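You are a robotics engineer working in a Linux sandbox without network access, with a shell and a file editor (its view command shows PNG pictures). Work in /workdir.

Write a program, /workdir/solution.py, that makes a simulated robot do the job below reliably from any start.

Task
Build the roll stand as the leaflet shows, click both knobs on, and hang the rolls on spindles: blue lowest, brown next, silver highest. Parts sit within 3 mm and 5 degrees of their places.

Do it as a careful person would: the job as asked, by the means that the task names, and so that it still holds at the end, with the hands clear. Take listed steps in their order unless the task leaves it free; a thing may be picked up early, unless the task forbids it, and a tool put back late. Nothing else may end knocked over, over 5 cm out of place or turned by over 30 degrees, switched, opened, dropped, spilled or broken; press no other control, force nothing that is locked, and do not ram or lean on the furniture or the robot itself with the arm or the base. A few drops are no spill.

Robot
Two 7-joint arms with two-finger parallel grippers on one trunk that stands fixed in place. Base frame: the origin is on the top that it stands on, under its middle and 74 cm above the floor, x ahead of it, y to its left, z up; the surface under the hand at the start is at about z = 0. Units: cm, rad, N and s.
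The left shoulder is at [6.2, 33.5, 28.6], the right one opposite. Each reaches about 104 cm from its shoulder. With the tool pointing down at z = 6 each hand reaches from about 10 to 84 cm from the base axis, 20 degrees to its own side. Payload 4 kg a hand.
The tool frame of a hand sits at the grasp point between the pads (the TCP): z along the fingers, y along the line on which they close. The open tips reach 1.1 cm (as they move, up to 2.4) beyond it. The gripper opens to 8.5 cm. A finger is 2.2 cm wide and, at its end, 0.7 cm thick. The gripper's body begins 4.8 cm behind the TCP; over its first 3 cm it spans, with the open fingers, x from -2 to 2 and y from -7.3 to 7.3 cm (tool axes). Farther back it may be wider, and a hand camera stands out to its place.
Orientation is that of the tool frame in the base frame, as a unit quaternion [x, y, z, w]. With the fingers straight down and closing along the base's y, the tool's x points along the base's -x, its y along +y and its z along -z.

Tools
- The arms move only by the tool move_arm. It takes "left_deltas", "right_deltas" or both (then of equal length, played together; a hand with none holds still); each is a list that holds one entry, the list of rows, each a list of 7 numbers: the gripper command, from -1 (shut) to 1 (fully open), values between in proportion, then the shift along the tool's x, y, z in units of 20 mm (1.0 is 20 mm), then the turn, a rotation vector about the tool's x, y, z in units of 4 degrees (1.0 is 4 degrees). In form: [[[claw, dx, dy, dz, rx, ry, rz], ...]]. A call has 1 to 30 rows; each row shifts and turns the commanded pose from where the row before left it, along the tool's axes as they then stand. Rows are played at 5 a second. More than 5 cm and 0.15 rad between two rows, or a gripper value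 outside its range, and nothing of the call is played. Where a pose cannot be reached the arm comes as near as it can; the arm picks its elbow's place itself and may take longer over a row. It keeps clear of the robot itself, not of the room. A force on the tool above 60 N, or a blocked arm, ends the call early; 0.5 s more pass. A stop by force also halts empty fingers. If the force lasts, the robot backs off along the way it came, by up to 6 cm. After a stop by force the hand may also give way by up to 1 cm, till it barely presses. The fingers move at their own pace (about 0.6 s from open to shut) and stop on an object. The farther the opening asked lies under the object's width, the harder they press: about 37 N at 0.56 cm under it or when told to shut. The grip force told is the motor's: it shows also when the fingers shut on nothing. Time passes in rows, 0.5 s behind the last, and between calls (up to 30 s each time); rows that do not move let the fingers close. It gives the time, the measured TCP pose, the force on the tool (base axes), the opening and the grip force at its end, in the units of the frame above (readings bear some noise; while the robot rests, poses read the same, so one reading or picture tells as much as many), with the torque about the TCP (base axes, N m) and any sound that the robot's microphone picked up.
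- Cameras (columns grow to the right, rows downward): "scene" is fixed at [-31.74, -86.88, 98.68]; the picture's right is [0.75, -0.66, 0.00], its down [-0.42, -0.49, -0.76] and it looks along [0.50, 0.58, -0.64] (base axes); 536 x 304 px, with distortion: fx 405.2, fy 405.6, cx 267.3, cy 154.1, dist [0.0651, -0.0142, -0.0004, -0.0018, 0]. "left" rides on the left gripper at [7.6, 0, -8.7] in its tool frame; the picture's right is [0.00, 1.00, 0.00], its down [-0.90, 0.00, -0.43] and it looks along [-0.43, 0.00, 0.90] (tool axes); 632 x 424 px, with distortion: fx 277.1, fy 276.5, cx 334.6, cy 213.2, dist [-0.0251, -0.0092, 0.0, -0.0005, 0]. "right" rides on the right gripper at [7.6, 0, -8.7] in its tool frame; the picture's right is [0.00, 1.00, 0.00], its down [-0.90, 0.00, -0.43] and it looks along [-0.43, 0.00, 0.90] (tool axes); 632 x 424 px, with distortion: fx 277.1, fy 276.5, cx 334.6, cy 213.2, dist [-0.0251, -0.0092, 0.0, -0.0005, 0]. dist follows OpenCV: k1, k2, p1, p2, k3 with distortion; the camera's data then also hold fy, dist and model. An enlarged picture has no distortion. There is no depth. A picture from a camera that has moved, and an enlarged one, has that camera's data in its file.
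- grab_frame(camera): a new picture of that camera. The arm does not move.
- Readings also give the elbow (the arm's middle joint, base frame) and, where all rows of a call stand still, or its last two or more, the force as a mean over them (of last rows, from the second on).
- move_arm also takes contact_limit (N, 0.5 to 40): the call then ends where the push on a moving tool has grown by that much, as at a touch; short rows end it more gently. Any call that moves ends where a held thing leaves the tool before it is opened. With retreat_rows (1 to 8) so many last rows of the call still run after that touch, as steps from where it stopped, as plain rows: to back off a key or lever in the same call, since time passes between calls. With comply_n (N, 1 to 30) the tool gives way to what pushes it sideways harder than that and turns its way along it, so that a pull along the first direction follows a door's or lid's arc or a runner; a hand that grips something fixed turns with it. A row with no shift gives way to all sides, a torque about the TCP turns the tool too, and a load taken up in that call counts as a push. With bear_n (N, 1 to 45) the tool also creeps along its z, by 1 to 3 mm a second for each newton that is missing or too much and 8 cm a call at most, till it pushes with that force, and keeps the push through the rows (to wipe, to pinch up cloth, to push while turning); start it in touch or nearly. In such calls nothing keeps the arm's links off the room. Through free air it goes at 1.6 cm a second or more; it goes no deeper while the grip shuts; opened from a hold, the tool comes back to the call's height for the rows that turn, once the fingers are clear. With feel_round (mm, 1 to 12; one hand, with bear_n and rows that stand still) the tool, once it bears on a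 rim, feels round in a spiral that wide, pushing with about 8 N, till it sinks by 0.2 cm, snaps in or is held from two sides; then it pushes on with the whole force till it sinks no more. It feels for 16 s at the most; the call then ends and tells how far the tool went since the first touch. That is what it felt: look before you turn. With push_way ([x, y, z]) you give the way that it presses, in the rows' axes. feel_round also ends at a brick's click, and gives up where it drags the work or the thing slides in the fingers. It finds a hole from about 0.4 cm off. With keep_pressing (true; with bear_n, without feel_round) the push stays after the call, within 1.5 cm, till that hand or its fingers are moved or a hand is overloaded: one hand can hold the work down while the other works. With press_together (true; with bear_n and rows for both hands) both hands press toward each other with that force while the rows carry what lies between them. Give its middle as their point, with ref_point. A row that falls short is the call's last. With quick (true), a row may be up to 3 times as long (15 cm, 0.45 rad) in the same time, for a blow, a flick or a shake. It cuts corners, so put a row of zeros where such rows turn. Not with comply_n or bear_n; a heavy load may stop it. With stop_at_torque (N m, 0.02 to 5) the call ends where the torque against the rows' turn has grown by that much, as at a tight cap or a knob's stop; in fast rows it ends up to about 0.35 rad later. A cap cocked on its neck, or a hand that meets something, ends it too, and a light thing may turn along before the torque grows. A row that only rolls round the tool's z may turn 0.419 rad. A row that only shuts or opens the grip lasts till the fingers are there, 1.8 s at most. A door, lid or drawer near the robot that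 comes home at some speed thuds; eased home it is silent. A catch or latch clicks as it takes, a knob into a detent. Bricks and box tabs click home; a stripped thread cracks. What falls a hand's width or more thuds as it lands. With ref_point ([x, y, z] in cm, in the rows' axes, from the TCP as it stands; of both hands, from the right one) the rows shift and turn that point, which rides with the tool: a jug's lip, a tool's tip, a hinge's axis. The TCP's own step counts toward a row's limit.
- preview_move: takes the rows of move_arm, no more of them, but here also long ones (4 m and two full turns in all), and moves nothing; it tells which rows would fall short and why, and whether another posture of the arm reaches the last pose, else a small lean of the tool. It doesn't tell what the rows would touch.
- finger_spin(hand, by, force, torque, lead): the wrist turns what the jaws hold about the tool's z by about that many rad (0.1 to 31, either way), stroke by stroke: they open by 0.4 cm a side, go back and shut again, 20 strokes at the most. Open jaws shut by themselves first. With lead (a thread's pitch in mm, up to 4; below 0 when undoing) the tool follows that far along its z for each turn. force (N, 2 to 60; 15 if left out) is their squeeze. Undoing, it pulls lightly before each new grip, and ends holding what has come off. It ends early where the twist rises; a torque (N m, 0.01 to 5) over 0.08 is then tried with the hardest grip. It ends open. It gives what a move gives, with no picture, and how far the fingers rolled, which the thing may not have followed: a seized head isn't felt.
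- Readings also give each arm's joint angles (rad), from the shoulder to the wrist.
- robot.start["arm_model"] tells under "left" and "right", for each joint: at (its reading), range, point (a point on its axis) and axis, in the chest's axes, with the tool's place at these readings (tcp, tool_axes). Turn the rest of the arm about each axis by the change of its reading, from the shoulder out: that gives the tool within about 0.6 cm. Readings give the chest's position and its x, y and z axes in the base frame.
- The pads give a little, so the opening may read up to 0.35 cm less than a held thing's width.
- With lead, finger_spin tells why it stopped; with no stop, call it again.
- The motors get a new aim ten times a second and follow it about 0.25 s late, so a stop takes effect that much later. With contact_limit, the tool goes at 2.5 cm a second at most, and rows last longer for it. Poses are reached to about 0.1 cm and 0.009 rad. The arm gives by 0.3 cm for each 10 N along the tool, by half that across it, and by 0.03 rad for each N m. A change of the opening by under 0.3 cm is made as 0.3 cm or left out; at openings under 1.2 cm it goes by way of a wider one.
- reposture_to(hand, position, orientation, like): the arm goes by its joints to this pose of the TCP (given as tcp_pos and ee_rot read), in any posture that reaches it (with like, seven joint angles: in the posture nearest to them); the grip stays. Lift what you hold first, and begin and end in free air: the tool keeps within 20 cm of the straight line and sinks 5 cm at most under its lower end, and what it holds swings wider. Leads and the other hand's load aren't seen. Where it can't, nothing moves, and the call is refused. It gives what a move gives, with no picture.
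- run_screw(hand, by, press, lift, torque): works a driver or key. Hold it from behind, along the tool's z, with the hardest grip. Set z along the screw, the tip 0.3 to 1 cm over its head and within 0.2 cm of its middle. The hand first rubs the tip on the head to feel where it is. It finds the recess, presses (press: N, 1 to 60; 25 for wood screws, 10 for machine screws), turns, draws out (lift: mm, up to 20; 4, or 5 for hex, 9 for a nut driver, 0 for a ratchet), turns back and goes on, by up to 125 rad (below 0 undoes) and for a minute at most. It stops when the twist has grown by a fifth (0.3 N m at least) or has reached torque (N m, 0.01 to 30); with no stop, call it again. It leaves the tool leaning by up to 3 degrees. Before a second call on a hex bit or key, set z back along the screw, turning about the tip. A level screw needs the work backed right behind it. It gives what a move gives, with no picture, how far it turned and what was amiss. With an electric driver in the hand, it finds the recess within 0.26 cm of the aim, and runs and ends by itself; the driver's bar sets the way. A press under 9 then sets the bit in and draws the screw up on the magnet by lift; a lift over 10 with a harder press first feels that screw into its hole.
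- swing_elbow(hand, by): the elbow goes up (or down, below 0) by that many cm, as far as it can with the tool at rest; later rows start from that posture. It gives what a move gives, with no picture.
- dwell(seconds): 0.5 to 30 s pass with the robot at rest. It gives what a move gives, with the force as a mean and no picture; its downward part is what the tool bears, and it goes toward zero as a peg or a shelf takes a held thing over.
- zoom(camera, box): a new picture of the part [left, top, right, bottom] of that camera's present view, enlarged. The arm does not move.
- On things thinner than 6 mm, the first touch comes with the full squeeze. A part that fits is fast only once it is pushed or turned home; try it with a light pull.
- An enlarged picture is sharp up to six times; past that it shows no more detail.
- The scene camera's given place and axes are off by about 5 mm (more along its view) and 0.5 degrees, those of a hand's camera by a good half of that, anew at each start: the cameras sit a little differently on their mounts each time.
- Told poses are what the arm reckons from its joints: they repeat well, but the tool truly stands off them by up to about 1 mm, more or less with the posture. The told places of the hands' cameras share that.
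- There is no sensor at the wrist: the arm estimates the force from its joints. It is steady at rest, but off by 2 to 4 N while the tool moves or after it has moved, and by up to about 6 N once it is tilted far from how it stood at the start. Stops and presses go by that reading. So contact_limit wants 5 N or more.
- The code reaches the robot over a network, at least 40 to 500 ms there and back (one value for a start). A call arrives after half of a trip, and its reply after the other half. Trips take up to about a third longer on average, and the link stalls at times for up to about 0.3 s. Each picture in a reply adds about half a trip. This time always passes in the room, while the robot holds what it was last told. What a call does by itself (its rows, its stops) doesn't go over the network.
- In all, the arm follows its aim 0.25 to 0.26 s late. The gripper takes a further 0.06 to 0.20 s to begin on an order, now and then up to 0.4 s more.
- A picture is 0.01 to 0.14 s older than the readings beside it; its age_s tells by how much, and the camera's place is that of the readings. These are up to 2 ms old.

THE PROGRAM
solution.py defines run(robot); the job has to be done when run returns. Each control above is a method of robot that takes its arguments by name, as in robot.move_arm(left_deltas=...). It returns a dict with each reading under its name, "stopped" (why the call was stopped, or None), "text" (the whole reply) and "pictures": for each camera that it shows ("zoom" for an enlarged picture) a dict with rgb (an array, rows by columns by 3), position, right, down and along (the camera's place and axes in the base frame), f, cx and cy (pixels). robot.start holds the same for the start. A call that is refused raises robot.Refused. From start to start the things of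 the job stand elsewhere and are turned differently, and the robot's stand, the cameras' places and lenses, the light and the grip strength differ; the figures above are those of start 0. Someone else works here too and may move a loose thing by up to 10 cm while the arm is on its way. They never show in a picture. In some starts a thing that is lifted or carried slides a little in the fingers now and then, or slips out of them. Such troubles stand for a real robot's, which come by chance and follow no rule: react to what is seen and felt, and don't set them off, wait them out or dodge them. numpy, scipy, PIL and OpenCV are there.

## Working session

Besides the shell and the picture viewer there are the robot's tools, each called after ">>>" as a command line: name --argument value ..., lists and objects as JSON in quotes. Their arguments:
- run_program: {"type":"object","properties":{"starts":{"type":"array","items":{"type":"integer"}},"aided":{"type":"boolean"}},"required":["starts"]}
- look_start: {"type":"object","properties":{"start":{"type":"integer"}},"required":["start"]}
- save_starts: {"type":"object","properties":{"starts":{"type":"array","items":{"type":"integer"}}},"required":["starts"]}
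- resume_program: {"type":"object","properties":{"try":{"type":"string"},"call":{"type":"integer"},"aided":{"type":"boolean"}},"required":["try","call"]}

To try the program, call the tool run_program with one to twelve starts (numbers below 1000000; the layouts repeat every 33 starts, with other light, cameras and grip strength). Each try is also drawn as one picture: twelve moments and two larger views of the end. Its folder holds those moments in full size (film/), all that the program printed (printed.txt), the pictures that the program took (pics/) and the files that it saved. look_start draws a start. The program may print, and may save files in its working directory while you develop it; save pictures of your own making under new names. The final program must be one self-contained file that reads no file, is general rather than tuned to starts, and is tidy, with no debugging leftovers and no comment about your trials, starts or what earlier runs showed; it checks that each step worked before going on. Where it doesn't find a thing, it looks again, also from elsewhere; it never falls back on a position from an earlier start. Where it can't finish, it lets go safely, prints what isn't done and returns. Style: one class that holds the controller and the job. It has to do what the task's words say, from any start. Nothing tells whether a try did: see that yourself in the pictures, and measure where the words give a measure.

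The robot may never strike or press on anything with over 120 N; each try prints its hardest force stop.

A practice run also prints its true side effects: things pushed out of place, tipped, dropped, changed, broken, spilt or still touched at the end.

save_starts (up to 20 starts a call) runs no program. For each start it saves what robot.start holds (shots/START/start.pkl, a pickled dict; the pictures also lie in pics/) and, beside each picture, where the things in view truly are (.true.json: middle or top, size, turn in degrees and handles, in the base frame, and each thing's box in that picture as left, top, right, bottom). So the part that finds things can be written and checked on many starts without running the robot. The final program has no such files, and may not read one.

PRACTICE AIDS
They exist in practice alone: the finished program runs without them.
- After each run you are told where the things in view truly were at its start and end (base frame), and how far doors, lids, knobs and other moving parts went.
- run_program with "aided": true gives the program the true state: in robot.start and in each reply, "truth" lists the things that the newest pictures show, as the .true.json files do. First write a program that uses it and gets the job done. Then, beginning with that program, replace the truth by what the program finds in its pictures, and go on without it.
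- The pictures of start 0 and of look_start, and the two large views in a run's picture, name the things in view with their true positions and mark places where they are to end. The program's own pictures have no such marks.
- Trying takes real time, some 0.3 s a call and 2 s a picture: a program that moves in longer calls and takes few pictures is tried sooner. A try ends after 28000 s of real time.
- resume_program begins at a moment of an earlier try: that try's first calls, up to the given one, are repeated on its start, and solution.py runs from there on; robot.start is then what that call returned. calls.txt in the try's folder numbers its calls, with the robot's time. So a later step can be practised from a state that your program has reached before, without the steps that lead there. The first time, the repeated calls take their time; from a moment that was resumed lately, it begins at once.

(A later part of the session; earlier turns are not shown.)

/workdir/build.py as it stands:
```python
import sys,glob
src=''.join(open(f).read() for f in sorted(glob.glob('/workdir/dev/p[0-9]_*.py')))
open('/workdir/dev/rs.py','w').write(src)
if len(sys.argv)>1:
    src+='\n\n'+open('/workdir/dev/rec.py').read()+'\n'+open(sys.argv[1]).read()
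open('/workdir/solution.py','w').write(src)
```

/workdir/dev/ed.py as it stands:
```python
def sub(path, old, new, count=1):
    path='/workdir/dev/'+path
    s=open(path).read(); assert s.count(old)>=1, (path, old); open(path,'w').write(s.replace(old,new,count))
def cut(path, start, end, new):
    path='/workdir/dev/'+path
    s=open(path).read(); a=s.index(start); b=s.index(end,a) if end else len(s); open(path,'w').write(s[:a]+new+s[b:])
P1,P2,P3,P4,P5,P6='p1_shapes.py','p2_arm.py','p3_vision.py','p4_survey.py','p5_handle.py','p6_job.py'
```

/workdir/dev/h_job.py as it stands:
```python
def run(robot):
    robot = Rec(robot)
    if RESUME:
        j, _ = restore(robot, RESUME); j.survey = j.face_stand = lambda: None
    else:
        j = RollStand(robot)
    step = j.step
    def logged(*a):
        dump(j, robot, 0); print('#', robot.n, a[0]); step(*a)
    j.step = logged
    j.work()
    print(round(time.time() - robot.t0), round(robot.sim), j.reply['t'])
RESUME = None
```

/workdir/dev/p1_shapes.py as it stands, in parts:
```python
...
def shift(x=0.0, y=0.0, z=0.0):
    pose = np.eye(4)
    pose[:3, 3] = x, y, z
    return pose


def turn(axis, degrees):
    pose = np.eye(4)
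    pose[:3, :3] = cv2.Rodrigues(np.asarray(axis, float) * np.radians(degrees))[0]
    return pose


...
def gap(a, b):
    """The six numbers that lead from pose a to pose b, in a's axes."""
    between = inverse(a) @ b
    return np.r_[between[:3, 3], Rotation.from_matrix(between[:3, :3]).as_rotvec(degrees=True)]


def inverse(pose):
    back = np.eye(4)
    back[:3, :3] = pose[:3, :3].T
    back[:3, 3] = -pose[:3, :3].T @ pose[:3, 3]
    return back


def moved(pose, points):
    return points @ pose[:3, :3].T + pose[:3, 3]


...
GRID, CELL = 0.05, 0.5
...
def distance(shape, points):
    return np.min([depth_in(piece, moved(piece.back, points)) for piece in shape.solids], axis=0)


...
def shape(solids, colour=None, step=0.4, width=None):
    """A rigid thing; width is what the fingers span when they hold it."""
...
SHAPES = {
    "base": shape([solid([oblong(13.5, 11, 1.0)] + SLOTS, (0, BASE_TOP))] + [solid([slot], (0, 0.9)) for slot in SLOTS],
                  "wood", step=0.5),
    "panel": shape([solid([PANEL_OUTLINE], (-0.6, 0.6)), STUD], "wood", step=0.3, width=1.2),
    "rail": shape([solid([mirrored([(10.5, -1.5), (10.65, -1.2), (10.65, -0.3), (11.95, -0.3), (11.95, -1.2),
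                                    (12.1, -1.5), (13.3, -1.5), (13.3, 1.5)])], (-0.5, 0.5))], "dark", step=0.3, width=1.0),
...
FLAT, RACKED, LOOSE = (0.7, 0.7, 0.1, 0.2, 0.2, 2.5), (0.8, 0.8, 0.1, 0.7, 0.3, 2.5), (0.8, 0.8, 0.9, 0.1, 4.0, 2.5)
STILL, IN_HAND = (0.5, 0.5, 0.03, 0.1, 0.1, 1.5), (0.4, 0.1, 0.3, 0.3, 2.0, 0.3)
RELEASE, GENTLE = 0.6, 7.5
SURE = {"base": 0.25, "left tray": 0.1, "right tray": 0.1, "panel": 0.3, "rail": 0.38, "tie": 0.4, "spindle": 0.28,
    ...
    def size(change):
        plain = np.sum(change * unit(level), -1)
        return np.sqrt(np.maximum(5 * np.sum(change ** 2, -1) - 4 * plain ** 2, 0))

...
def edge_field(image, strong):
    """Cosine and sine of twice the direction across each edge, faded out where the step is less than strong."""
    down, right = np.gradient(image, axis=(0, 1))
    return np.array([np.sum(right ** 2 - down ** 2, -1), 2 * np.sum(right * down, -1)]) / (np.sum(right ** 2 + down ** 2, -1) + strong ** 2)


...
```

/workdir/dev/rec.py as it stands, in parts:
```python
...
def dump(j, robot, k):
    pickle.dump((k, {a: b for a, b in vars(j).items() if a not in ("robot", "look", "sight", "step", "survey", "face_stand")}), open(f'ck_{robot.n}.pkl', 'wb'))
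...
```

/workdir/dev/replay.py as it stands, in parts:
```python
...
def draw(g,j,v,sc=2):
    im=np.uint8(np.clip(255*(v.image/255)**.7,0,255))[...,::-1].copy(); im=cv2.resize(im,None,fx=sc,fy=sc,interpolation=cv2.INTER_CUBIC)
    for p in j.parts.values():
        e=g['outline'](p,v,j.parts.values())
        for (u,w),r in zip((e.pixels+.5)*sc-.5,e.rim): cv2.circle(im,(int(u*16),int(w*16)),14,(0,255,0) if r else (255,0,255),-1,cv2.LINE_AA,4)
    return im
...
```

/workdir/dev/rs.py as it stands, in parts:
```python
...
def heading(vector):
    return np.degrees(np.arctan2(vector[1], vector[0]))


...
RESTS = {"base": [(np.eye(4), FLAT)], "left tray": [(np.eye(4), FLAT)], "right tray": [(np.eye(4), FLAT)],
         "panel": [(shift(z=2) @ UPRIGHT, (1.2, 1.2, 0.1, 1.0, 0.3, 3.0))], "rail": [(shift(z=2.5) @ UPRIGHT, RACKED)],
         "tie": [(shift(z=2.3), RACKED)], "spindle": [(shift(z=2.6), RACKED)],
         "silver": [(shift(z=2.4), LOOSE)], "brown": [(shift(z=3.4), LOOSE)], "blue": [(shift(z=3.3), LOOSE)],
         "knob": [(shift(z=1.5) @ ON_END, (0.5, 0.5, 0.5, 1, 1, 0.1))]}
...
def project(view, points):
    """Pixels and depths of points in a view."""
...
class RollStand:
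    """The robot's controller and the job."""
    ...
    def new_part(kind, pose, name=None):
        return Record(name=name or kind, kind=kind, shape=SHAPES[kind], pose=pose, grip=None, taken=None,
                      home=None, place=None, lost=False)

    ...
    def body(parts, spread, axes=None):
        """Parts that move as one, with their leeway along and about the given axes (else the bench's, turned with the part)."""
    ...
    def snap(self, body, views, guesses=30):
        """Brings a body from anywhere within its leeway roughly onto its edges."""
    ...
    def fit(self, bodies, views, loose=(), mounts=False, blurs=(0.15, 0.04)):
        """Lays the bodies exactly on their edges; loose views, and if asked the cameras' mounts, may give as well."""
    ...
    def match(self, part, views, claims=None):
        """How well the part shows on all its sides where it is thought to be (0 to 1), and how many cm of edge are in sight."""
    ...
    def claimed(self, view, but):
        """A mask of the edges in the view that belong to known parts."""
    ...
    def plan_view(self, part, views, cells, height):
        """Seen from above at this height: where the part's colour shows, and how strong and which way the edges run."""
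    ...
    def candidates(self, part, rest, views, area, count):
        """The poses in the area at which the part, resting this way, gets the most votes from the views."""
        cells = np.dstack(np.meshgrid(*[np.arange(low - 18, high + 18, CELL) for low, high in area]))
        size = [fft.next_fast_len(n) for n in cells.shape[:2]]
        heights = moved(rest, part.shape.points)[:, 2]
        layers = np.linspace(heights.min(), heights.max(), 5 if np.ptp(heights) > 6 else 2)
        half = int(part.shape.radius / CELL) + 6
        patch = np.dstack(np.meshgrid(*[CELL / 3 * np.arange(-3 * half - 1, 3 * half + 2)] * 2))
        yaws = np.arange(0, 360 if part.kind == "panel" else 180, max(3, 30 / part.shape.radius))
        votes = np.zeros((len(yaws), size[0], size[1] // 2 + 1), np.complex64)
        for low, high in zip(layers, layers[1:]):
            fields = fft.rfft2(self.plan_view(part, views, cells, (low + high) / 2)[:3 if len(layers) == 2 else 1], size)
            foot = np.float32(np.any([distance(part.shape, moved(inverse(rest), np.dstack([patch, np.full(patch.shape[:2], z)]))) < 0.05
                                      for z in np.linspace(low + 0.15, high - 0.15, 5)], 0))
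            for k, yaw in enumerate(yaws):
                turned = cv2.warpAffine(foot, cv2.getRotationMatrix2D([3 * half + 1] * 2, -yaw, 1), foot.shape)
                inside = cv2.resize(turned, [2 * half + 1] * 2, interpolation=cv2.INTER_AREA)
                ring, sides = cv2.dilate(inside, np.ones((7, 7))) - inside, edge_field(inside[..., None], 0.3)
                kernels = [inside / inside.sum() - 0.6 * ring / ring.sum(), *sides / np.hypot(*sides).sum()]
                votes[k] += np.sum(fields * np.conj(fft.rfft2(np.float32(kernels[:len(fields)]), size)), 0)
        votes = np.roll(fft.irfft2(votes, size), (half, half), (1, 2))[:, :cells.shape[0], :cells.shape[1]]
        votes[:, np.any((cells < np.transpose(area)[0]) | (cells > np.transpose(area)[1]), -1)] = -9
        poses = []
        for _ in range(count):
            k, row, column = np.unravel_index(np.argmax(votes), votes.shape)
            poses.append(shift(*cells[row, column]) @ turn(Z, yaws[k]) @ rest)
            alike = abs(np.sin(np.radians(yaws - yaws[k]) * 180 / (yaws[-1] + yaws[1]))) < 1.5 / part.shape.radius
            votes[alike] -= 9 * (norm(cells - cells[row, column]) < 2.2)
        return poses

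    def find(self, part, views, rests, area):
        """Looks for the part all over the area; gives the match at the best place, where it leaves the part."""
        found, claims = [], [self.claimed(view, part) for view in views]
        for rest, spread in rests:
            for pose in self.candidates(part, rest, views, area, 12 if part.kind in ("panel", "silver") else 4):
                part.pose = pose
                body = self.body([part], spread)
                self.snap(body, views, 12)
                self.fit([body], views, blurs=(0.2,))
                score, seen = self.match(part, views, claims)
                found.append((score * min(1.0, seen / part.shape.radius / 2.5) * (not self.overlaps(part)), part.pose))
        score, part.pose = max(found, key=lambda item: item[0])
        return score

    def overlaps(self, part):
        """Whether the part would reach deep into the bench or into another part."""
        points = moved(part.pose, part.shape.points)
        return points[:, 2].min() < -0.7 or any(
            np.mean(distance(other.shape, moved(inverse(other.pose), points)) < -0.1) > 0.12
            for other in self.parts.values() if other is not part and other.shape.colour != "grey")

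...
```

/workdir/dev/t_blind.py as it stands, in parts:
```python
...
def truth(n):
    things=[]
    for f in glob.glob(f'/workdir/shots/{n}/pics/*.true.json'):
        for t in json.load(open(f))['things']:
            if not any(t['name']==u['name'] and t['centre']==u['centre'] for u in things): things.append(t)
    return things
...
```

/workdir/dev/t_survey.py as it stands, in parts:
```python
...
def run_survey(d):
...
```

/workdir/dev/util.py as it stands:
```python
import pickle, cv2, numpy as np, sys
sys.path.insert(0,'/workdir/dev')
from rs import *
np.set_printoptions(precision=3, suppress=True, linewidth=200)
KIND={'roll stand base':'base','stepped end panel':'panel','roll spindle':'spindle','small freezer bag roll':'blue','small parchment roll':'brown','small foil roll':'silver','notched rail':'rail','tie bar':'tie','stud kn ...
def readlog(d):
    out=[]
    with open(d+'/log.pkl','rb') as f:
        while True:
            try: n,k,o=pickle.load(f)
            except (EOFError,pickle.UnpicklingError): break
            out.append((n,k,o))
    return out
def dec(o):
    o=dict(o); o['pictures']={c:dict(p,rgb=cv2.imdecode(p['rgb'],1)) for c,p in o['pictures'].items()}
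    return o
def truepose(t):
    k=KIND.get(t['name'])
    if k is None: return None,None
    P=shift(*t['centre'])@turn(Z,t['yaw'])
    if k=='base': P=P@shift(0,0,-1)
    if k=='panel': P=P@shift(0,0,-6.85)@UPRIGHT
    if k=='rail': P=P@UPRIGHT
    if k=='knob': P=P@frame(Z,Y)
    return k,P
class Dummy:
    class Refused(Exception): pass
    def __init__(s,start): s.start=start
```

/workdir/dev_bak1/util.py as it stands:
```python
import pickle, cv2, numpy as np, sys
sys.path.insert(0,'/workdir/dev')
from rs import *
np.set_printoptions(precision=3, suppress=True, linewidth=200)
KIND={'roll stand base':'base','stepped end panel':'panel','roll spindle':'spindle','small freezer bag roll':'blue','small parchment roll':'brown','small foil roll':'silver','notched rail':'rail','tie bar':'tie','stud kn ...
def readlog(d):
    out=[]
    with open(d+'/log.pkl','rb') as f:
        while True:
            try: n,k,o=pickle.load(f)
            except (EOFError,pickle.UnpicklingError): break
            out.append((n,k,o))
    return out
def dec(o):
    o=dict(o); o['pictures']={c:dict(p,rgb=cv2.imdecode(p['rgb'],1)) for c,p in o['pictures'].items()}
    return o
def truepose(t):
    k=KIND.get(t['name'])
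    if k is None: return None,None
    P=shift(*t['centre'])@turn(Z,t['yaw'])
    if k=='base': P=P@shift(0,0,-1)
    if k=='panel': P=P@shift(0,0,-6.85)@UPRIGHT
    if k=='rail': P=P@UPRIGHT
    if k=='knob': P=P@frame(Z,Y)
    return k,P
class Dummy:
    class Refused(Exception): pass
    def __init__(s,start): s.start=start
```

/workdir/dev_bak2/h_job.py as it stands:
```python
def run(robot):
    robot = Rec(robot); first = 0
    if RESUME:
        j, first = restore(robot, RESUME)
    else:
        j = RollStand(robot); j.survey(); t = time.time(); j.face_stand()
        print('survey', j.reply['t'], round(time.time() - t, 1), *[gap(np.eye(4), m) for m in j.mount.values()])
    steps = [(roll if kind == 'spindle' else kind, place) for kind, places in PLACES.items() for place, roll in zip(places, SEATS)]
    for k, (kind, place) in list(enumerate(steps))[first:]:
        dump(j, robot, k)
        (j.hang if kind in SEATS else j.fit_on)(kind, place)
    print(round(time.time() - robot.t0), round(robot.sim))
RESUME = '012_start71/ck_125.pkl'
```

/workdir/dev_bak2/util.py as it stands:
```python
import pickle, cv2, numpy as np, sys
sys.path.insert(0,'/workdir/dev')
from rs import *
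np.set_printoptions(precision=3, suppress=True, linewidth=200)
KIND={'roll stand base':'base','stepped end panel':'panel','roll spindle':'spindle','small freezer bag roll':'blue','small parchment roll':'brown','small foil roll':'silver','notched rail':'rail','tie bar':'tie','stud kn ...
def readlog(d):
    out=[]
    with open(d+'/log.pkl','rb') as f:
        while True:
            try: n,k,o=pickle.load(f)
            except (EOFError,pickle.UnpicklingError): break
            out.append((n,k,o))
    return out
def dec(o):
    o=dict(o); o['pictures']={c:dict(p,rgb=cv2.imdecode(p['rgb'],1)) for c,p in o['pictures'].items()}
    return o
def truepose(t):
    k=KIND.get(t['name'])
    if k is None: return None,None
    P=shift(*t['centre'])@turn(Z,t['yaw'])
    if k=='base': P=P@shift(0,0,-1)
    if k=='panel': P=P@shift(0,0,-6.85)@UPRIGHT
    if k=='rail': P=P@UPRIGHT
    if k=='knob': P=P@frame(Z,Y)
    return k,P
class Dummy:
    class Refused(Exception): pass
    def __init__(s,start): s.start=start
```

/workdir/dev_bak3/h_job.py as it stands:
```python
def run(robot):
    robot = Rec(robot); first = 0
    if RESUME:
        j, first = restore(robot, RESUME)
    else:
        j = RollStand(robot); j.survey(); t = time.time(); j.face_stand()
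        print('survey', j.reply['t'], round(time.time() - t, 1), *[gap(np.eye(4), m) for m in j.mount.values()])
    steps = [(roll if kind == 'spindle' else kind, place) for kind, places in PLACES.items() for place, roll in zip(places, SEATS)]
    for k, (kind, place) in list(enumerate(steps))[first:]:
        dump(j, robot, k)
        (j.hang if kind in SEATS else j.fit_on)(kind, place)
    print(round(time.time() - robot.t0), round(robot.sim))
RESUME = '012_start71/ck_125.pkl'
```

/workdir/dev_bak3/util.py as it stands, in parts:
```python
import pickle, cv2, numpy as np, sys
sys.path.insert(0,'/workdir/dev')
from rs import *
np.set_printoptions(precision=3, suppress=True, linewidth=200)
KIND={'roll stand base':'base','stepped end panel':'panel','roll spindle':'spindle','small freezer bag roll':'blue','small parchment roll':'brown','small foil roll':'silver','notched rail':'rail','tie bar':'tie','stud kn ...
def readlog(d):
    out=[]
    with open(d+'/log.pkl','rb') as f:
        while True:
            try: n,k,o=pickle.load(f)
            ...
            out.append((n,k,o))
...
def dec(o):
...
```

```bash
cd /workdir; python3 build.py dev/h_job.py; cd dev; time OMP_NUM_THREADS=1 python3 t_survey.py 020 012 011 010 009
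```

```text
009_start33  20s [ 0.1  -0.02 -0.3  -0.11 -0.21 -0.15] [-0.06  0.34 -0.24 -0.03 -0.19  0.14]
    kn(-2.1 18.9 -0.1)
009_start37  43s [-0.42  0.42  0.    0.14  0.36 -0.04] [-0.01  0.26 -0.04  0.29  0.19 -0.05]
    br(-0.1 0.0 0.2) pa(0.0 0.9 -0.1)
009_start50  18s [-0.   -0.15  0.02 -0.09 -0.14 -0.44] [ 0.22  0.21  0.17  0.04 -0.21 -0.27]
    br(0.1 0.0 0.4)
010_start45 the panel 2 is nowhere to be seen 25s [ 0.04 -0.19 -0.4   0.35  0.22  0.13] [ 0.11 -0.02  0.22  0.22  0.18 -0.06]
    br(-0.1 -0.2 0.5)
010_start47 the silver is nowhere to be seen 23s [-0.    0.   -0.36 -0.42  0.02 -0.26] [ 0.14  0.04 -0.35  0.19  0.    0.  ]
    bl(0.2 0.1 -0.5) br(0.2 -0.2 0.1) pa(2.8 -0.8 -0.1)
010_start48  13s [ 0.16  0.06  0.01  0.08 -0.03  0.3 ] [ 0.1   0.26 -0.68 -0.24  0.12  0.22]
    si(-0.1 0.0 -0.6)
010_start60 the panel 2 is nowhere to be seen 23s [-0.01  0.1   0.32 -0.2  -0.05 -0.27] [-0.15  0.09 -0.03 -0.13  0.53 -0.01]
    br(-0.1 -0.0 0.5)
011_start38 the silver is nowhere to be seen 19s [ 0.03  0.03 -0.16 -0.25 -0.22  0.1 ] [ 0.02 -0.04 -0.2  -0.18  0.17  0.2 ]
    kn(0.1 0.1 0.4)
011_start66  13s [-0.15 -0.36 -0.36  0.16 -0.18  0.18] [ 0.04  0.17 -0.33 -0.34 -0.13  0.06]
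    kn(0.0 -0.0 0.3) kn(-2.2 18.7 -0.0)
012_start68  18s [ 0.16 -0.64 -0.53 -0.33  0.01  0.11] [-0.11  0.35 -0.2  -0.25 -0.11 -0.1 ]
    si(-0.4 1.6 0.7)
012_start71  11s [ 0.02  0.08  0.19 -0.33 -0.39 -0.13] [ 0.1   0.1  -0.8  -0.03  0.13 -0.2 ]
   
020_start104  12s [-0.23 -0.03 -1.01 -0.07  0.03 -0.35] [ 0.1  -0.28 -0.32 -0.18  0.18  0.09]
   
020_start34  11s [-0.27  0.04  0.28 -0.23  0.13  0.08] [ 0.06 -0.16 -0.38  0.02  0.04 -0.24]
    kn(-0.2 0.0 -0.4) si(0.1 0.1 0.5)
real	2m9.768s
user	4m11.753s
sys	0m2.293s
```

```bash
cd /workdir/dev; cat > t_show.py <<'E'
"""Survey views of a run with the found overlay -> pics/m.png"""
from t_survey import *
from replay import draw
import rs
def show(d, sel=None, cols=3, sc=1):
    j,err,out=run_survey('/workdir/runs/'+d); print(out,err)
    ims=[draw(vars(rs),j,v,sc) for k,v in enumerate(j.views) if sel is None or k in sel]
    while len(ims)%cols: ims.append(0*ims[0])
    cv2.imwrite('/workdir/pics/m.png',np.vstack([np.hstack(ims[k:k+cols]) for k in range(0,len(ims),cols)]))
    return j
if __name__=='__main__': show(sys.argv[1],[int(a) for a in sys.argv[2:]] or None)
E
python3 t_show.py 010_start60
```

```text
base 0.58 [32.3 -8.  -0.3]
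tie 0.61 [ 43.4 -43.5   2.3]
rail 0.63 [ 48.6 -43.5   2.5]
spindle 1 0.41 [ 38.1 -43.4   2.6]
spindle 2 0.41 [ 28.5 -43.3   2.6]
spindle 3 0.37 [ 33.3 -43.3   2.6]
blue 0.46 [32. 25.  4.]
brown 0.57 [39.2 25.   4.4]
panel 1 0.46 [44.5 25.   2.1]
panel 2 0.1 [51.5 25.9  2. ]
 the panel 2 is nowhere to be seen
```

View /workdir/pics/m.png

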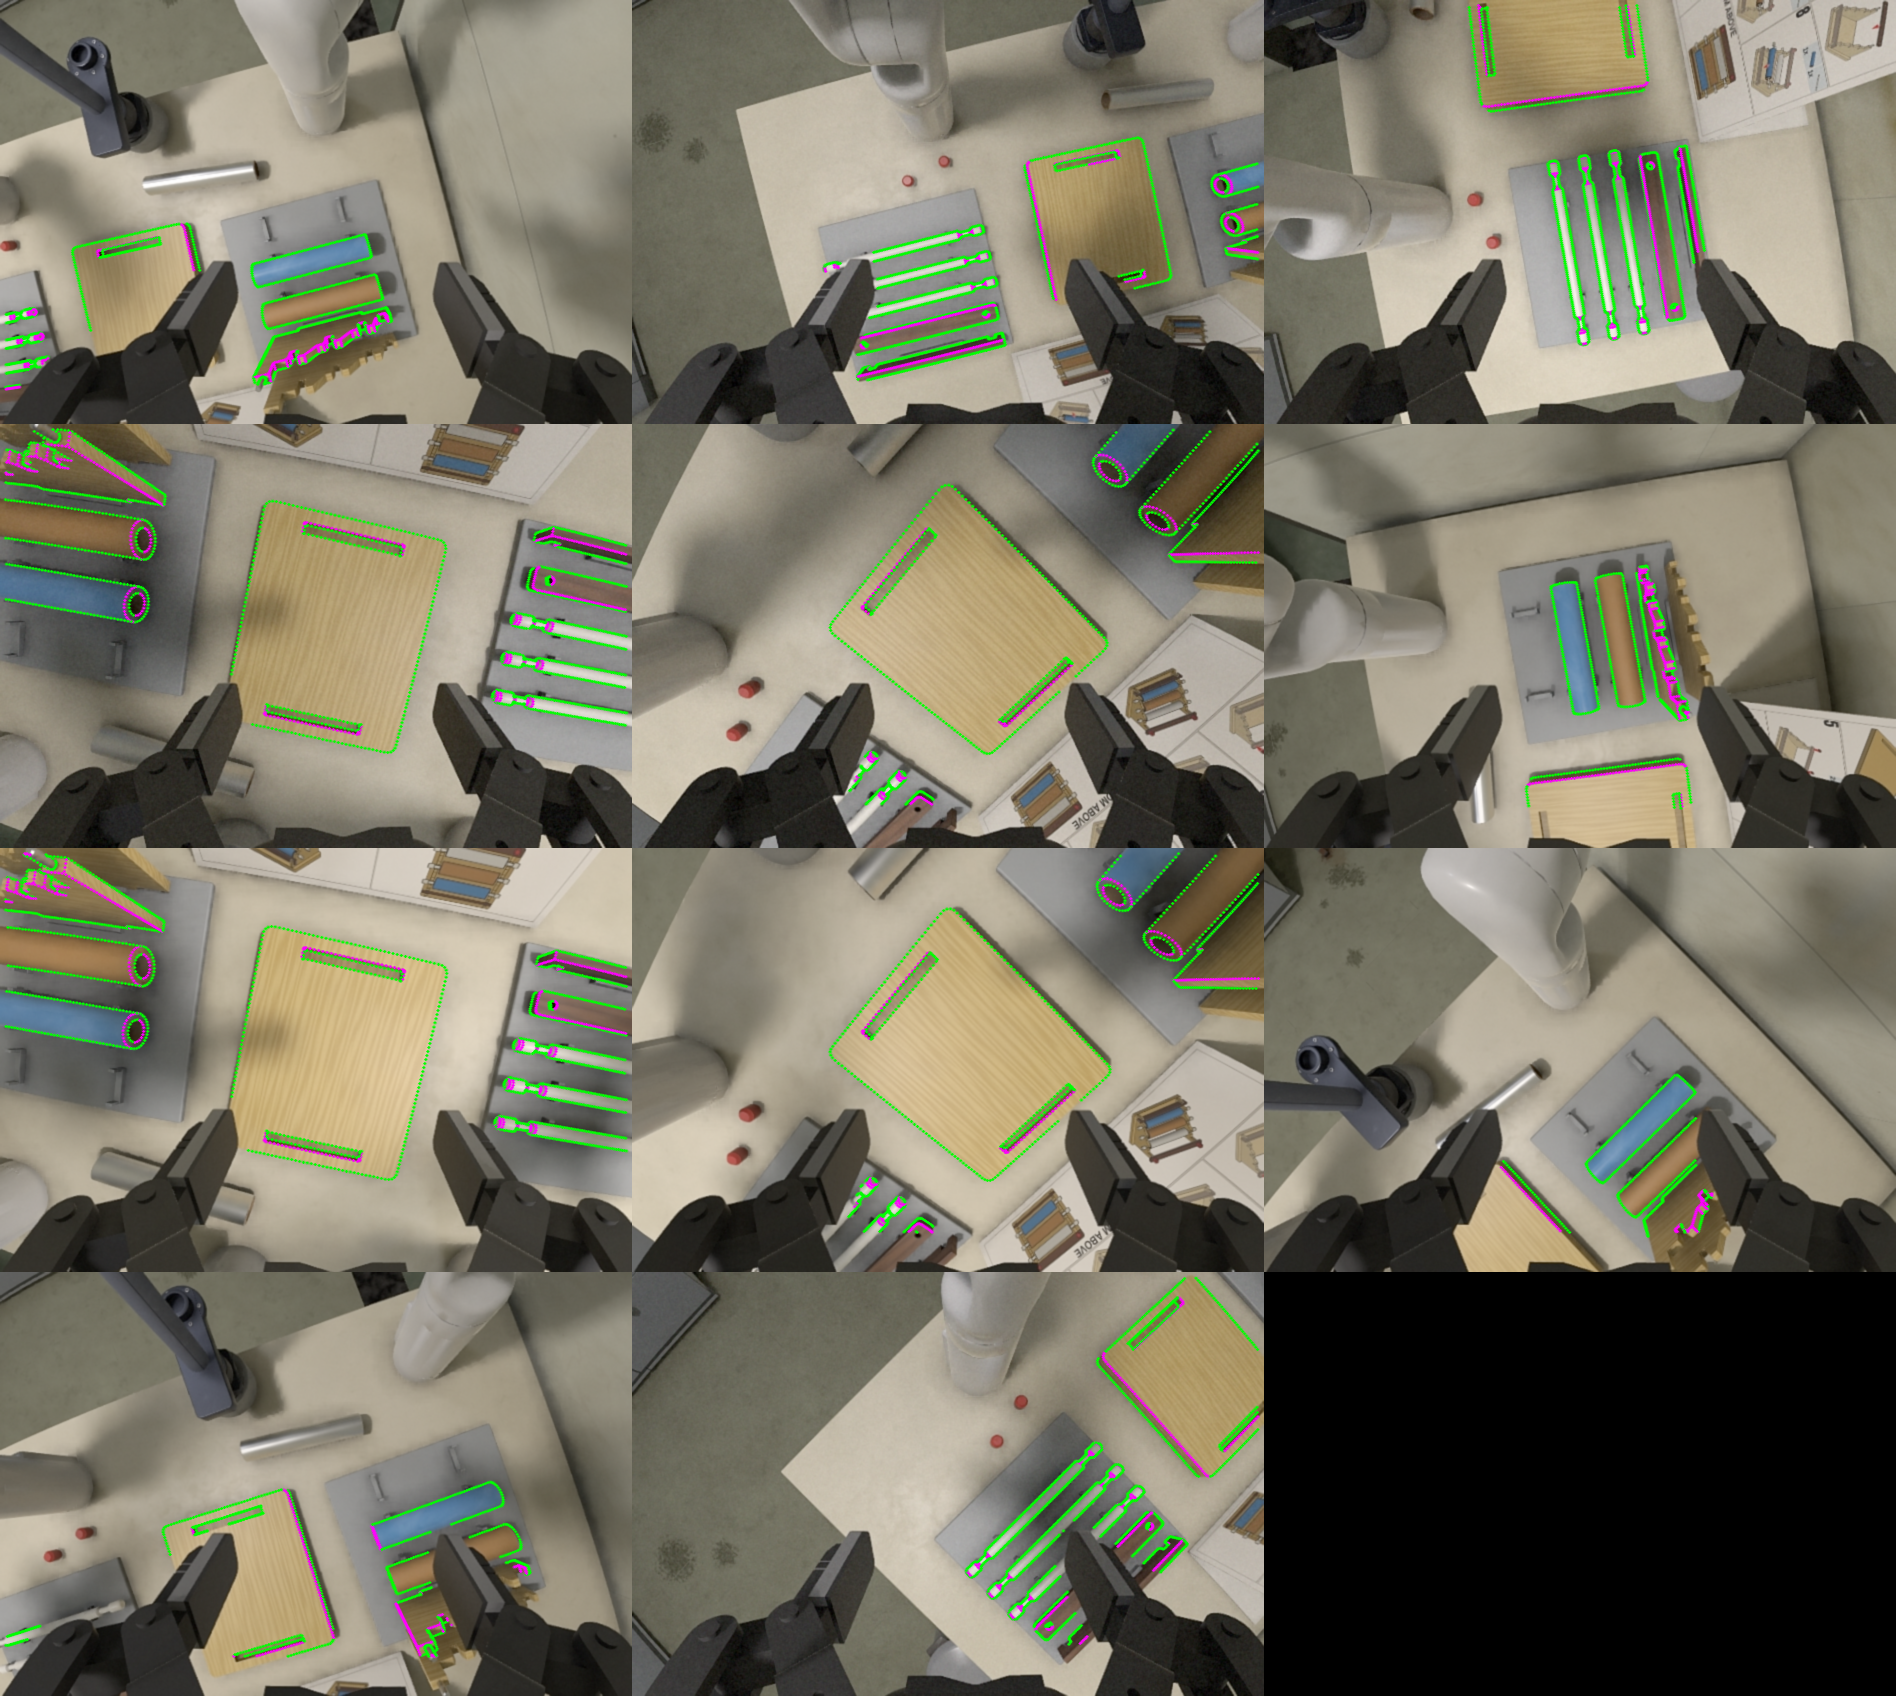

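```bash
cd /workdir/dev; python3 - <<'E'
from ed import *
cut(P3,"    def find(self, part, views, rests, area):","    def overlaps",'''    def find(self, part, views, rests, area):
        """Looks for the part all over the area, and next to its like in the rack; gives the match at the best place, where it leaves the part."""
        found, claims = [], [self.claimed(view, part) for view in views]
        guesses = [(pose, spread) for rest, spread in rests
                   for pose in self.candidates(part, rest, views, area, 12 if part.kind in ("panel", "silver") else 4)]
        guesses += [(other.pose @ shift(z=side * RACK_PITCH) @ turn(Y, flip), rests[0][1]) for other in self.parts.values()
                    if other is not part and other.kind == part.kind == "panel" for side in (1, -1) for flip in (0, 180)]
        for part.pose, spread in guesses:
            self.snap(self.body([part], spread), views, 12)
            self.fit([self.body([part], spread)], views, blurs=(0.2,))
            score, seen = self.match(part, views, claims)
            found.append((score * min(1.0, seen / part.shape.radius / 2.5) * (not self.overlaps(part)), part.pose))
        score, part.pose = max(found, key=lambda item: item[0])
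        return score

''')
sub(P1,"RELEASE, GENTLE = 0.6, 7.5","RELEASE, GENTLE, RACK_PITCH = 0.6, 7.5, 4.7")
E
cd ..; python3 build.py dev/h_job.py; cd dev;  time OMP_NUM_THREADS=1 python3 t_survey.py 020 012 011 010 009
```

```text
009_start33  15s [ 0.08 -0.03 -0.28 -0.11 -0.21 -0.14] [-0.05  0.33 -0.23 -0.04 -0.2   0.14]
    kn(-2.1 18.9 -0.0)
009_start37  21s [-0.39  0.38  0.03  0.09  0.32 -0.03] [-0.    0.3  -0.02  0.38  0.16 -0.02]
    br(-0.1 0.0 0.2)
009_start50  19s [-0.   -0.15  0.02 -0.08 -0.14 -0.44] [ 0.22  0.22  0.17  0.04 -0.21 -0.27]
    br(0.1 0.0 0.4)
010_start45  16s [-0.01 -0.31 -0.43  0.18  0.28  0.23] [ 0.12 -0.08  0.16  0.13  0.16 -0.03]
    br(-0.1 -0.2 0.5)
010_start47 the silver is nowhere to be seen 20s [-0.01  0.02 -0.38 -0.39  0.01 -0.26] [ 0.13  0.05 -0.36  0.2   0.   -0.01]
    bl(0.2 0.1 -0.5) br(0.2 -0.2 0.2)
010_start48  12s [ 0.16  0.06  0.01  0.08 -0.03  0.3 ] [ 0.1   0.26 -0.68 -0.24  0.12  0.22]
    si(-0.1 0.0 -0.5)
010_start60  11s [ 0.04  0.08  0.26 -0.19 -0.13 -0.26] [-0.12  0.07 -0.07 -0.15  0.48 -0.01]
    br(-0.1 -0.0 0.5)
011_start38 the silver is nowhere to be seen 18s [ 0.03  0.03 -0.16 -0.25 -0.22  0.1 ] [ 0.02 -0.04 -0.2  -0.18  0.17  0.2 ]
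    kn(0.1 0.1 0.4)
011_start66  12s [-0.16 -0.36 -0.36  0.16 -0.18  0.18] [ 0.04  0.17 -0.33 -0.34 -0.13  0.06]
    kn(0.0 -0.0 0.3) kn(-2.2 18.7 -0.0)
012_start68 the silver is nowhere to be seen 21s [ 0.16 -0.64 -0.53 -0.33  0.01  0.11] [-0.11  0.35 -0.2  -0.25 -0.11 -0.1 ]
   
012_start71  13s [ 0.02  0.08  0.19 -0.33 -0.39 -0.13] [ 0.1   0.1  -0.8  -0.02  0.13 -0.2 ]
   
020_start104  12s [-0.22 -0.03 -1.01 -0.07  0.03 -0.35] [ 0.1  -0.28 -0.32 -0.18  0.18  0.09]
   
020_start34  13s [-0.27  0.04  0.28 -0.23  0.13  0.08] [ 0.06 -0.16 -0.38  0.02  0.04 -0.24]
    kn(-0.2 0.0 -0.4) si(0.1 0.0 0.5)
real	1m48.459s
user	3m25.250s
sys	0m1.453s
```

```bash
cd /workdir/dev; cat > t_sil.py <<'E'
from t_survey import *
from replay import draw
import rs
tiles=[]
for d in sys.argv[1:]:
    j,err,out=run_survey('/workdir/runs/'+d); n=int(d.split('start')[1])%33
    P=[P for k,P in map(truepose,truth(n)) if k=='silver'][0]
    part=j.new_part('silver',P); j.parts.pop('silver',None)
    j.snap(j.body([part],(.1,.1,.1,.1,4,.5)),j.views); j.fit([j.body([part],(.1,.1,.1,.1,1,.5))],j.views)
    print(d,out.splitlines()[-1],'true',P[:3,3],j.match(part,j.views),j.match(part,j.views,[j.claimed(v,part) for v in j.views]))
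    bench=[(-4,52),(j.parts['base'].pose[1,3]-62,j.parts['base'].pose[1,3]+62)]
    c=j.candidates(j.new_part('silver',P),RESTS['silver'][0][0],j.views[-7:],bench,12); print('  cands',[(*p[:2,3].round().tolist(),round(heading(p[:3,0]))) for p in c], round(heading(P[:3,0])))
    j.parts['silver']=part
    for v in j.views:
        s=j.match(part,[v])
        if s[1]>5:
            u=np.clip(project(v,P[:3,3])[0].astype(int),[100,90],[532,334]); im=draw(vars(rs),j,v,2)[2*u[1]-180:2*u[1]+180,2*u[0]-200:2*u[0]+200].copy()
            cv2.putText(im,'%s %.2f %d'%(d[-2:],*s),(4,16),0,.55,(0,0,255),2); tiles.append(im)
while len(tiles)%4: tiles.append(0*tiles[0])
cv2.imwrite('/workdir/pics/m.png',np.vstack([np.hstack(tiles[k:k+4]) for k in range(0,len(tiles),4)]))
E
python3 t_sil.py 010_start47 011_start38 012_start68
```

```text
010_start47 silver 0.12 [ -2.  -24.5   2.4] true [12.4 54.3  2.3] (np.float64(0.34885261547171564), np.float64(255.08000000000004)) (np.float64(0.33432071509763045), np.float64(255.08000000000004))
  cands [(38.0, 6.0, 174), (40.0, 6.0, 177), (42.0, 6.0, 174), (-2.0, 68.0, 90), (34.0, 7.0, 174), (-2.0, 61.0, 90), (-2.0, 65.0, 90), (-2.0, 59.0, 90), (52.0, 16.0, 84), (-2.0, -26.0, 90), (52.0, 82.0, 0), (8.0, 82.0, 0)] -63
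011_start38 silver 0.12 [ 8.4 71.9  2.7] true [16.8 50.5  1.7] (np.float64(0.3784239604285933), np.float64(182.32)) (np.float64(0.3784239604285933), np.float64(182.32))
  cands [(17.0, 51.0, 90), (50.0, 13.0, 84), (50.0, 15.0, 87), (50.0, 10.0, 87), (50.0, 18.0, 87), (50.0, 8.0, 84), (17.0, 48.0, 90), (50.0, 5.0, 87), (20.0, 49.0, 90), (50.0, 20.0, 87), (17.0, 53.0, 90), (50.0, 8.0, 93)] -89
012_start68 silver 0.16 [18.5 48.9  3.1] true [14.4 46.7  2.4] (np.float64(0.3762607541680964), np.float64(233.36)) (np.float64(0.372616726924123), np.float64(233.36))
  cands [(14.0, 47.0, 6), (51.0, 72.0, 0), (18.0, 48.0, 3), (48.0, 72.0, 0), (14.0, 48.0, 15), (14.0, 47.0, 177), (12.0, 47.0, 3), (46.0, 72.0, 0), (40.0, 62.0, 0), (44.0, 72.0, 0), (15.0, 49.0, 3), (6.0, 70.0, 0)] -171
```

View /workdir/pics/m.png

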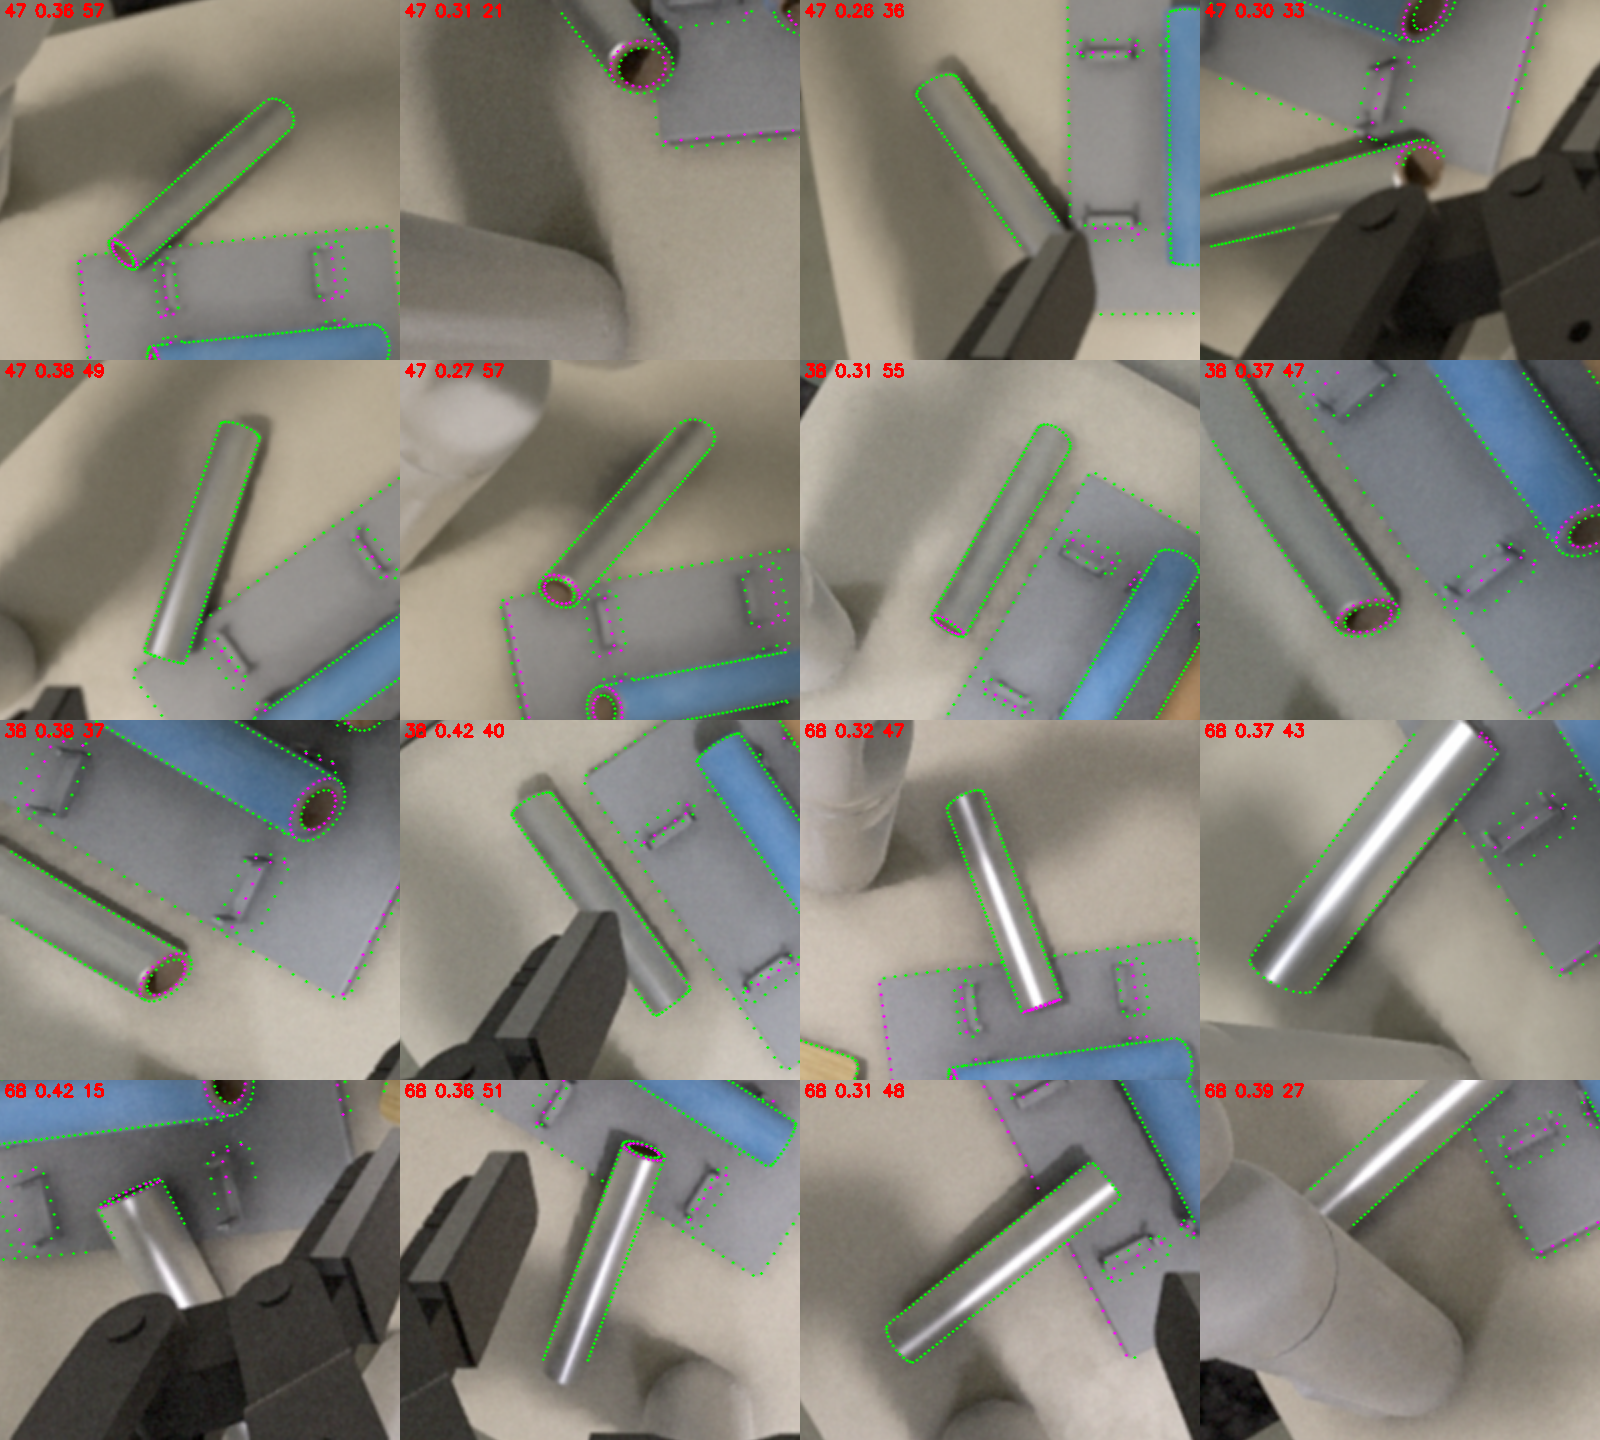

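```bash
cd /workdir/dev; cat > t_cache.py <<'E'
"""Caches surveyed states (with views) of logged runs in /tmp/cache."""
from t_survey import *
import os
os.makedirs('/tmp/cache',exist_ok=True)
def one(d):
    j,err,out=run_survey(d)
    pickle.dump({a:b for a,b in vars(j).items() if a not in('robot','glance')},open('/tmp/cache/'+d.split('/')[-1],'wb'))
def load(name):
    j=RollStand.__new__(RollStand); vars(j).update(pickle.load(open('/tmp/cache/'+name,'rb')))
    for p in j.parts.values(): p.shape=SHAPES[p.kind]
    return j
if __name__=='__main__':
    ds=[d for d in sorted(glob.glob('/workdir/runs/*_start*')) if d.split('/')[-1][:3] in sys.argv[1:]]
    with Pool(2) as p: p.map(one,ds)
E
OMP_NUM_THREADS=1 python3 t_cache.py 020 012 011 010 009; cat > t_sil2.py <<'E'
from t_cache import *
for d in ('011_start38','012_start68','010_start48','020_start34'):
    j=load(d); n=int(d.split('start')[1])%33; P=[P for k,P in map(truepose,truth(n)) if k=='silver'][0]; j.parts.pop('silver',None)
    part=j.new_part('silver',P); V=j.views[-7:]
    c=j.candidates(part,RESTS['silver'][0][0],V,[(P[0,3]-3,P[0,3]+3),(P[1,3]-3,P[1,3]+3)],1)[0]
    print(d,gap(P,c)[:3],heading(c[:3,0])-heading(P[:3,0]))
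    for g in (12,40,150):
        part.pose=c; t=time.time(); j.snap(j.body([part],LOOSE),V,g); a=part.pose[:3,3]-P[:3,3]; t=time.time()-t
        j.fit([j.body([part],LOOSE)],V,blurs=(.2,)); print('  ',g,a,part.pose[:3,3]-P[:3,3],round(j.match(part,V)[0],2),round(t,2))
E
python3 t_sil2.py
```

```text
011_start38 [-0.5    0.009  0.7  ] 179.0
   12 [ 0.197 -0.164  0.567] [ 0.176 -0.116  0.511] 0.4 0.03
   40 [ 0.113 -0.06   0.299] [ 0.118 -0.038  0.285] 0.43 0.03
   150 [ 0.113 -0.061  0.299] [ 0.118 -0.037  0.284] 0.43 0.07
012_start68 [-0.156 -0.988  0.   ] 174.0
   12 [-0.209  0.211  1.413] [-0.229  0.196  1.354] 0.25 0.04
   40 [-0.008  0.333 -0.272] [ 0.029  0.316 -0.244] 0.3 0.04
   150 [-0.054  0.04   0.091] [0.003 0.031 0.093] 0.38 0.08
010_start48 [ 1.672 -1.306 -0.6  ] 4.0
   12 [0.618 2.818 0.464] [0.754 2.745 0.658] 0.16 0.04
   40 [ 0.651  0.539 -0.656] [ 0.556  0.375 -0.779] 0.19 0.05
   150 [ 0.594  0.529 -0.839] [ 0.564  0.242 -0.805] 0.22 0.06
020_start34 [ 1.688 -1.184  0.1  ] 0.0
   12 [-0.77   2.279  0.503] [-0.702  2.125  0.444] 0.21 0.03
   40 [0.14  0.074 0.633] [0.152 0.009 0.64 ] 0.28 0.04
   150 [0.149 0.055 0.624] [0.143 0.018 0.617] 0.28 0.07
```

```bash
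cd /workdir/dev; python3 - <<'E'
from ed import *
cut(P3,"        votes = np.zeros((len(yaws), size[0]","        votes[:, np.any((cells",'''        votes = np.zeros((len(yaws), *size), np.float32)

        def tally(fields, kernels):
            return fft.irfft2(np.sum(fields * np.conj(fft.rfft2(np.float32(kernels), size)), 0), size)

        for low, high in zip(layers, layers[1:]):
            fields = fft.rfft2(self.plan_view(part, views, cells, (low + high) / 2), size)
            foot = np.float32(np.any([distance(part.shape, moved(inverse(rest), np.dstack([patch, np.full(patch.shape[:2], z)]))) < 0.05
                                      for z in np.linspace(low + 0.15, high - 0.15, 5)], 0))
            for k, yaw in enumerate(yaws):
                turned = cv2.warpAffine(foot, cv2.getRotationMatrix2D([3 * half + 1] * 2, -yaw, 1), foot.shape)
                inside = cv2.resize(turned, [2 * half + 1] * 2, interpolation=cv2.INTER_AREA)
                ring = cv2.dilate(inside, np.ones((7, 7))) - inside
                votes[k] += tally(fields[:1], [inside / inside.sum() - 0.6 * ring / ring.sum()])
                if len(layers) == 2:
                    facing = np.rint((np.degrees(np.arctan2(*np.gradient(inside))) - yaw) / 90) % 4
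                    sides = [edge_field(inside[..., None], 0.3) * (facing == side) for side in range(4)]
                    votes[k] += (sum(np.sqrt(np.maximum(tally(fields[1:], side), 0)) for side in sides)
                                 / sum(np.sqrt(np.hypot(*side).sum()) for side in sides)) ** 2
        votes = np.roll(votes, (half, half), (1, 2))[:, :cells.shape[0], :cells.shape[1]]
''')
E
cd ..; python3 build.py dev/h_job.py; cd dev; cat > t_sil3.py <<'E'
from t_cache import *
def one(d):
    j=load(d); n=int(d.split('start')[1])%33; T=[P for k,P in map(truepose,truth(n)) if k=='silver']
    if not T: T=[j.parts['silver'].pose]
    P=T[0]; j.parts.pop('silver',None)
    part=j.new_part('silver',P); V=j.views[:6] if d[:3]>'010' else j.views[:7]; y=j.parts['base'].pose[1,3]; t=time.time()
    C=j.candidates(part,RESTS['silver'][0][0],V,[(-4,52),(y-62,y+62)],20)
    ok=[(k,gap(P,c)[:2].round(1).tolist()) for k,c in enumerate(C) if abs(gap(P,c)[0])<3 and abs(gap(P,c)[1])<1.6 and abs(np.sin(np.radians(heading(c[:3,0])-heading(P[:3,0]))))<.15]
    return d,round(time.time()-t,1),len(j.views),ok[:3],[(*p[:2,3].round().tolist(),round(heading(p[:3,0]))) for p in C[:3]]
with Pool(2) as p:
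    for r in p.imap(one,sorted(os.listdir('/tmp/cache'))): print(*r)
E
OMP_NUM_THREADS=1 python3 t_sil3.py
```

```text
009_start33 0.4 8 [(0, [0.1, -0.1]), (3, [0.2, 0.4]), (4, [-2.4, 0.3])] [(16.0, 23.0, 3), (-2.0, 49.0, 90), (16.0, 25.0, 0)]
009_start37 0.4 9 [(1, [1.1, -0.3]), (2, [-1.1, -1.5]), (10, [1.1, -0.3])] [(10.0, 18.0, 135), (8.0, 19.0, 150), (10.0, 19.0, 144)]
009_start50 0.4 9 [] [(49.0, 15.0, 90), (49.0, 27.0, 90), (49.0, 20.0, 90)]
010_start45 0.4 9 [(0, [-0.3, 0.9]), (11, [-0.6, -0.0])] [(8.0, 48.0, 102), (8.0, 48.0, 93), (4.0, 48.0, 90)]
010_start47 0.4 10 [(13, [0.1, 0.1])] [(52.0, 17.0, 84), (42.0, 6.0, 177), (-2.0, 68.0, 90)]
010_start48 0.4 8 [(0, [-0.4, 1.0]), (2, [1.9, -1.3]), (3, [2.6, 0.8])] [(18.0, 28.0, 90), (52.0, 11.0, 87), (21.0, 30.0, 87)]
010_start60 0.4 8 [(0, [-0.3, -1.3]), (18, [1.6, -0.0])] [(14.0, 9.0, 84), (40.0, 38.0, 3), (30.0, 6.0, 0)]
011_start38 0.4 8 [(0, [-0.8, 0.2]), (6, [1.7, 0.2])] [(17.0, 51.0, 90), (50.0, 14.0, 84), (50.0, 6.0, 87)]
011_start66 0.4 8 [(0, [-0.1, -1.1]), (2, [0.8, 1.3]), (3, [0.1, -0.1])] [(16.0, 24.0, 3), (38.0, 23.0, 0), (15.0, 21.0, 3)]
012_start68 0.4 12 [(0, [0.2, -1.4]), (2, [1.1, 1.0]), (3, [-0.7, -0.7])] [(14.0, 48.0, 3), (-2.0, 59.0, 90), (14.0, 46.0, 3)]
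012_start71 0.4 8 [(0, [-0.7, 0.2]), (4, [1.8, 0.2])] [(17.0, 51.0, 90), (50.0, 13.0, 84), (50.0, 6.0, 87)]
020_start104 0.4 8 [(0, [-0.7, 0.2]), (6, [1.8, 0.2])] [(17.0, 51.0, 90), (50.0, 14.0, 84), (50.0, 12.0, 84)]
020_start34 0.3 8 [(12, [1.5, -1.2]), (18, [-1.2, -1.2])] [(28.0, 35.0, 177), (22.0, 35.0, 0), (26.0, 35.0, 177)]
```

```bash
cd /workdir/dev; cat > t_sil4.py <<'E'
from t_cache import *
ims=[]
for d in sys.argv[1:]:
    j=load(d); j.parts.pop('silver',None); part=j.new_part('silver',np.eye(4)); V=j.views[:6] if d[:3]>'010' else j.views[:7]; y=j.parts['base'].pose[1,3]
    cells=np.dstack(np.meshgrid(np.arange(-10,60,CELL),np.arange(y-30,y+62,CELL)))
    f=j.plan_view(part,V,cells,2.4); mag=np.hypot(f[1],f[2])
    hsv=np.uint8(np.dstack([(np.degrees(np.arctan2(f[2],f[1]))%360)/2,255*np.ones_like(mag),np.clip(mag*300,0,255)]))
    ims.append(np.vstack([cv2.cvtColor(hsv,cv2.COLOR_HSV2BGR),np.uint8(np.dstack([f[0]*255]*3))]))
h=min(i.shape[0] for i in ims)
cv2.imwrite('/workdir/pics/m.png',cv2.resize(np.hstack([i[:h] for i in ims]),None,fx=2.5,fy=2.5,interpolation=cv2.INTER_NEAREST))
E
python3 t_sil4.py 009_start50 010_start47 020_start34 012_start68
```

```text
(no output)
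```

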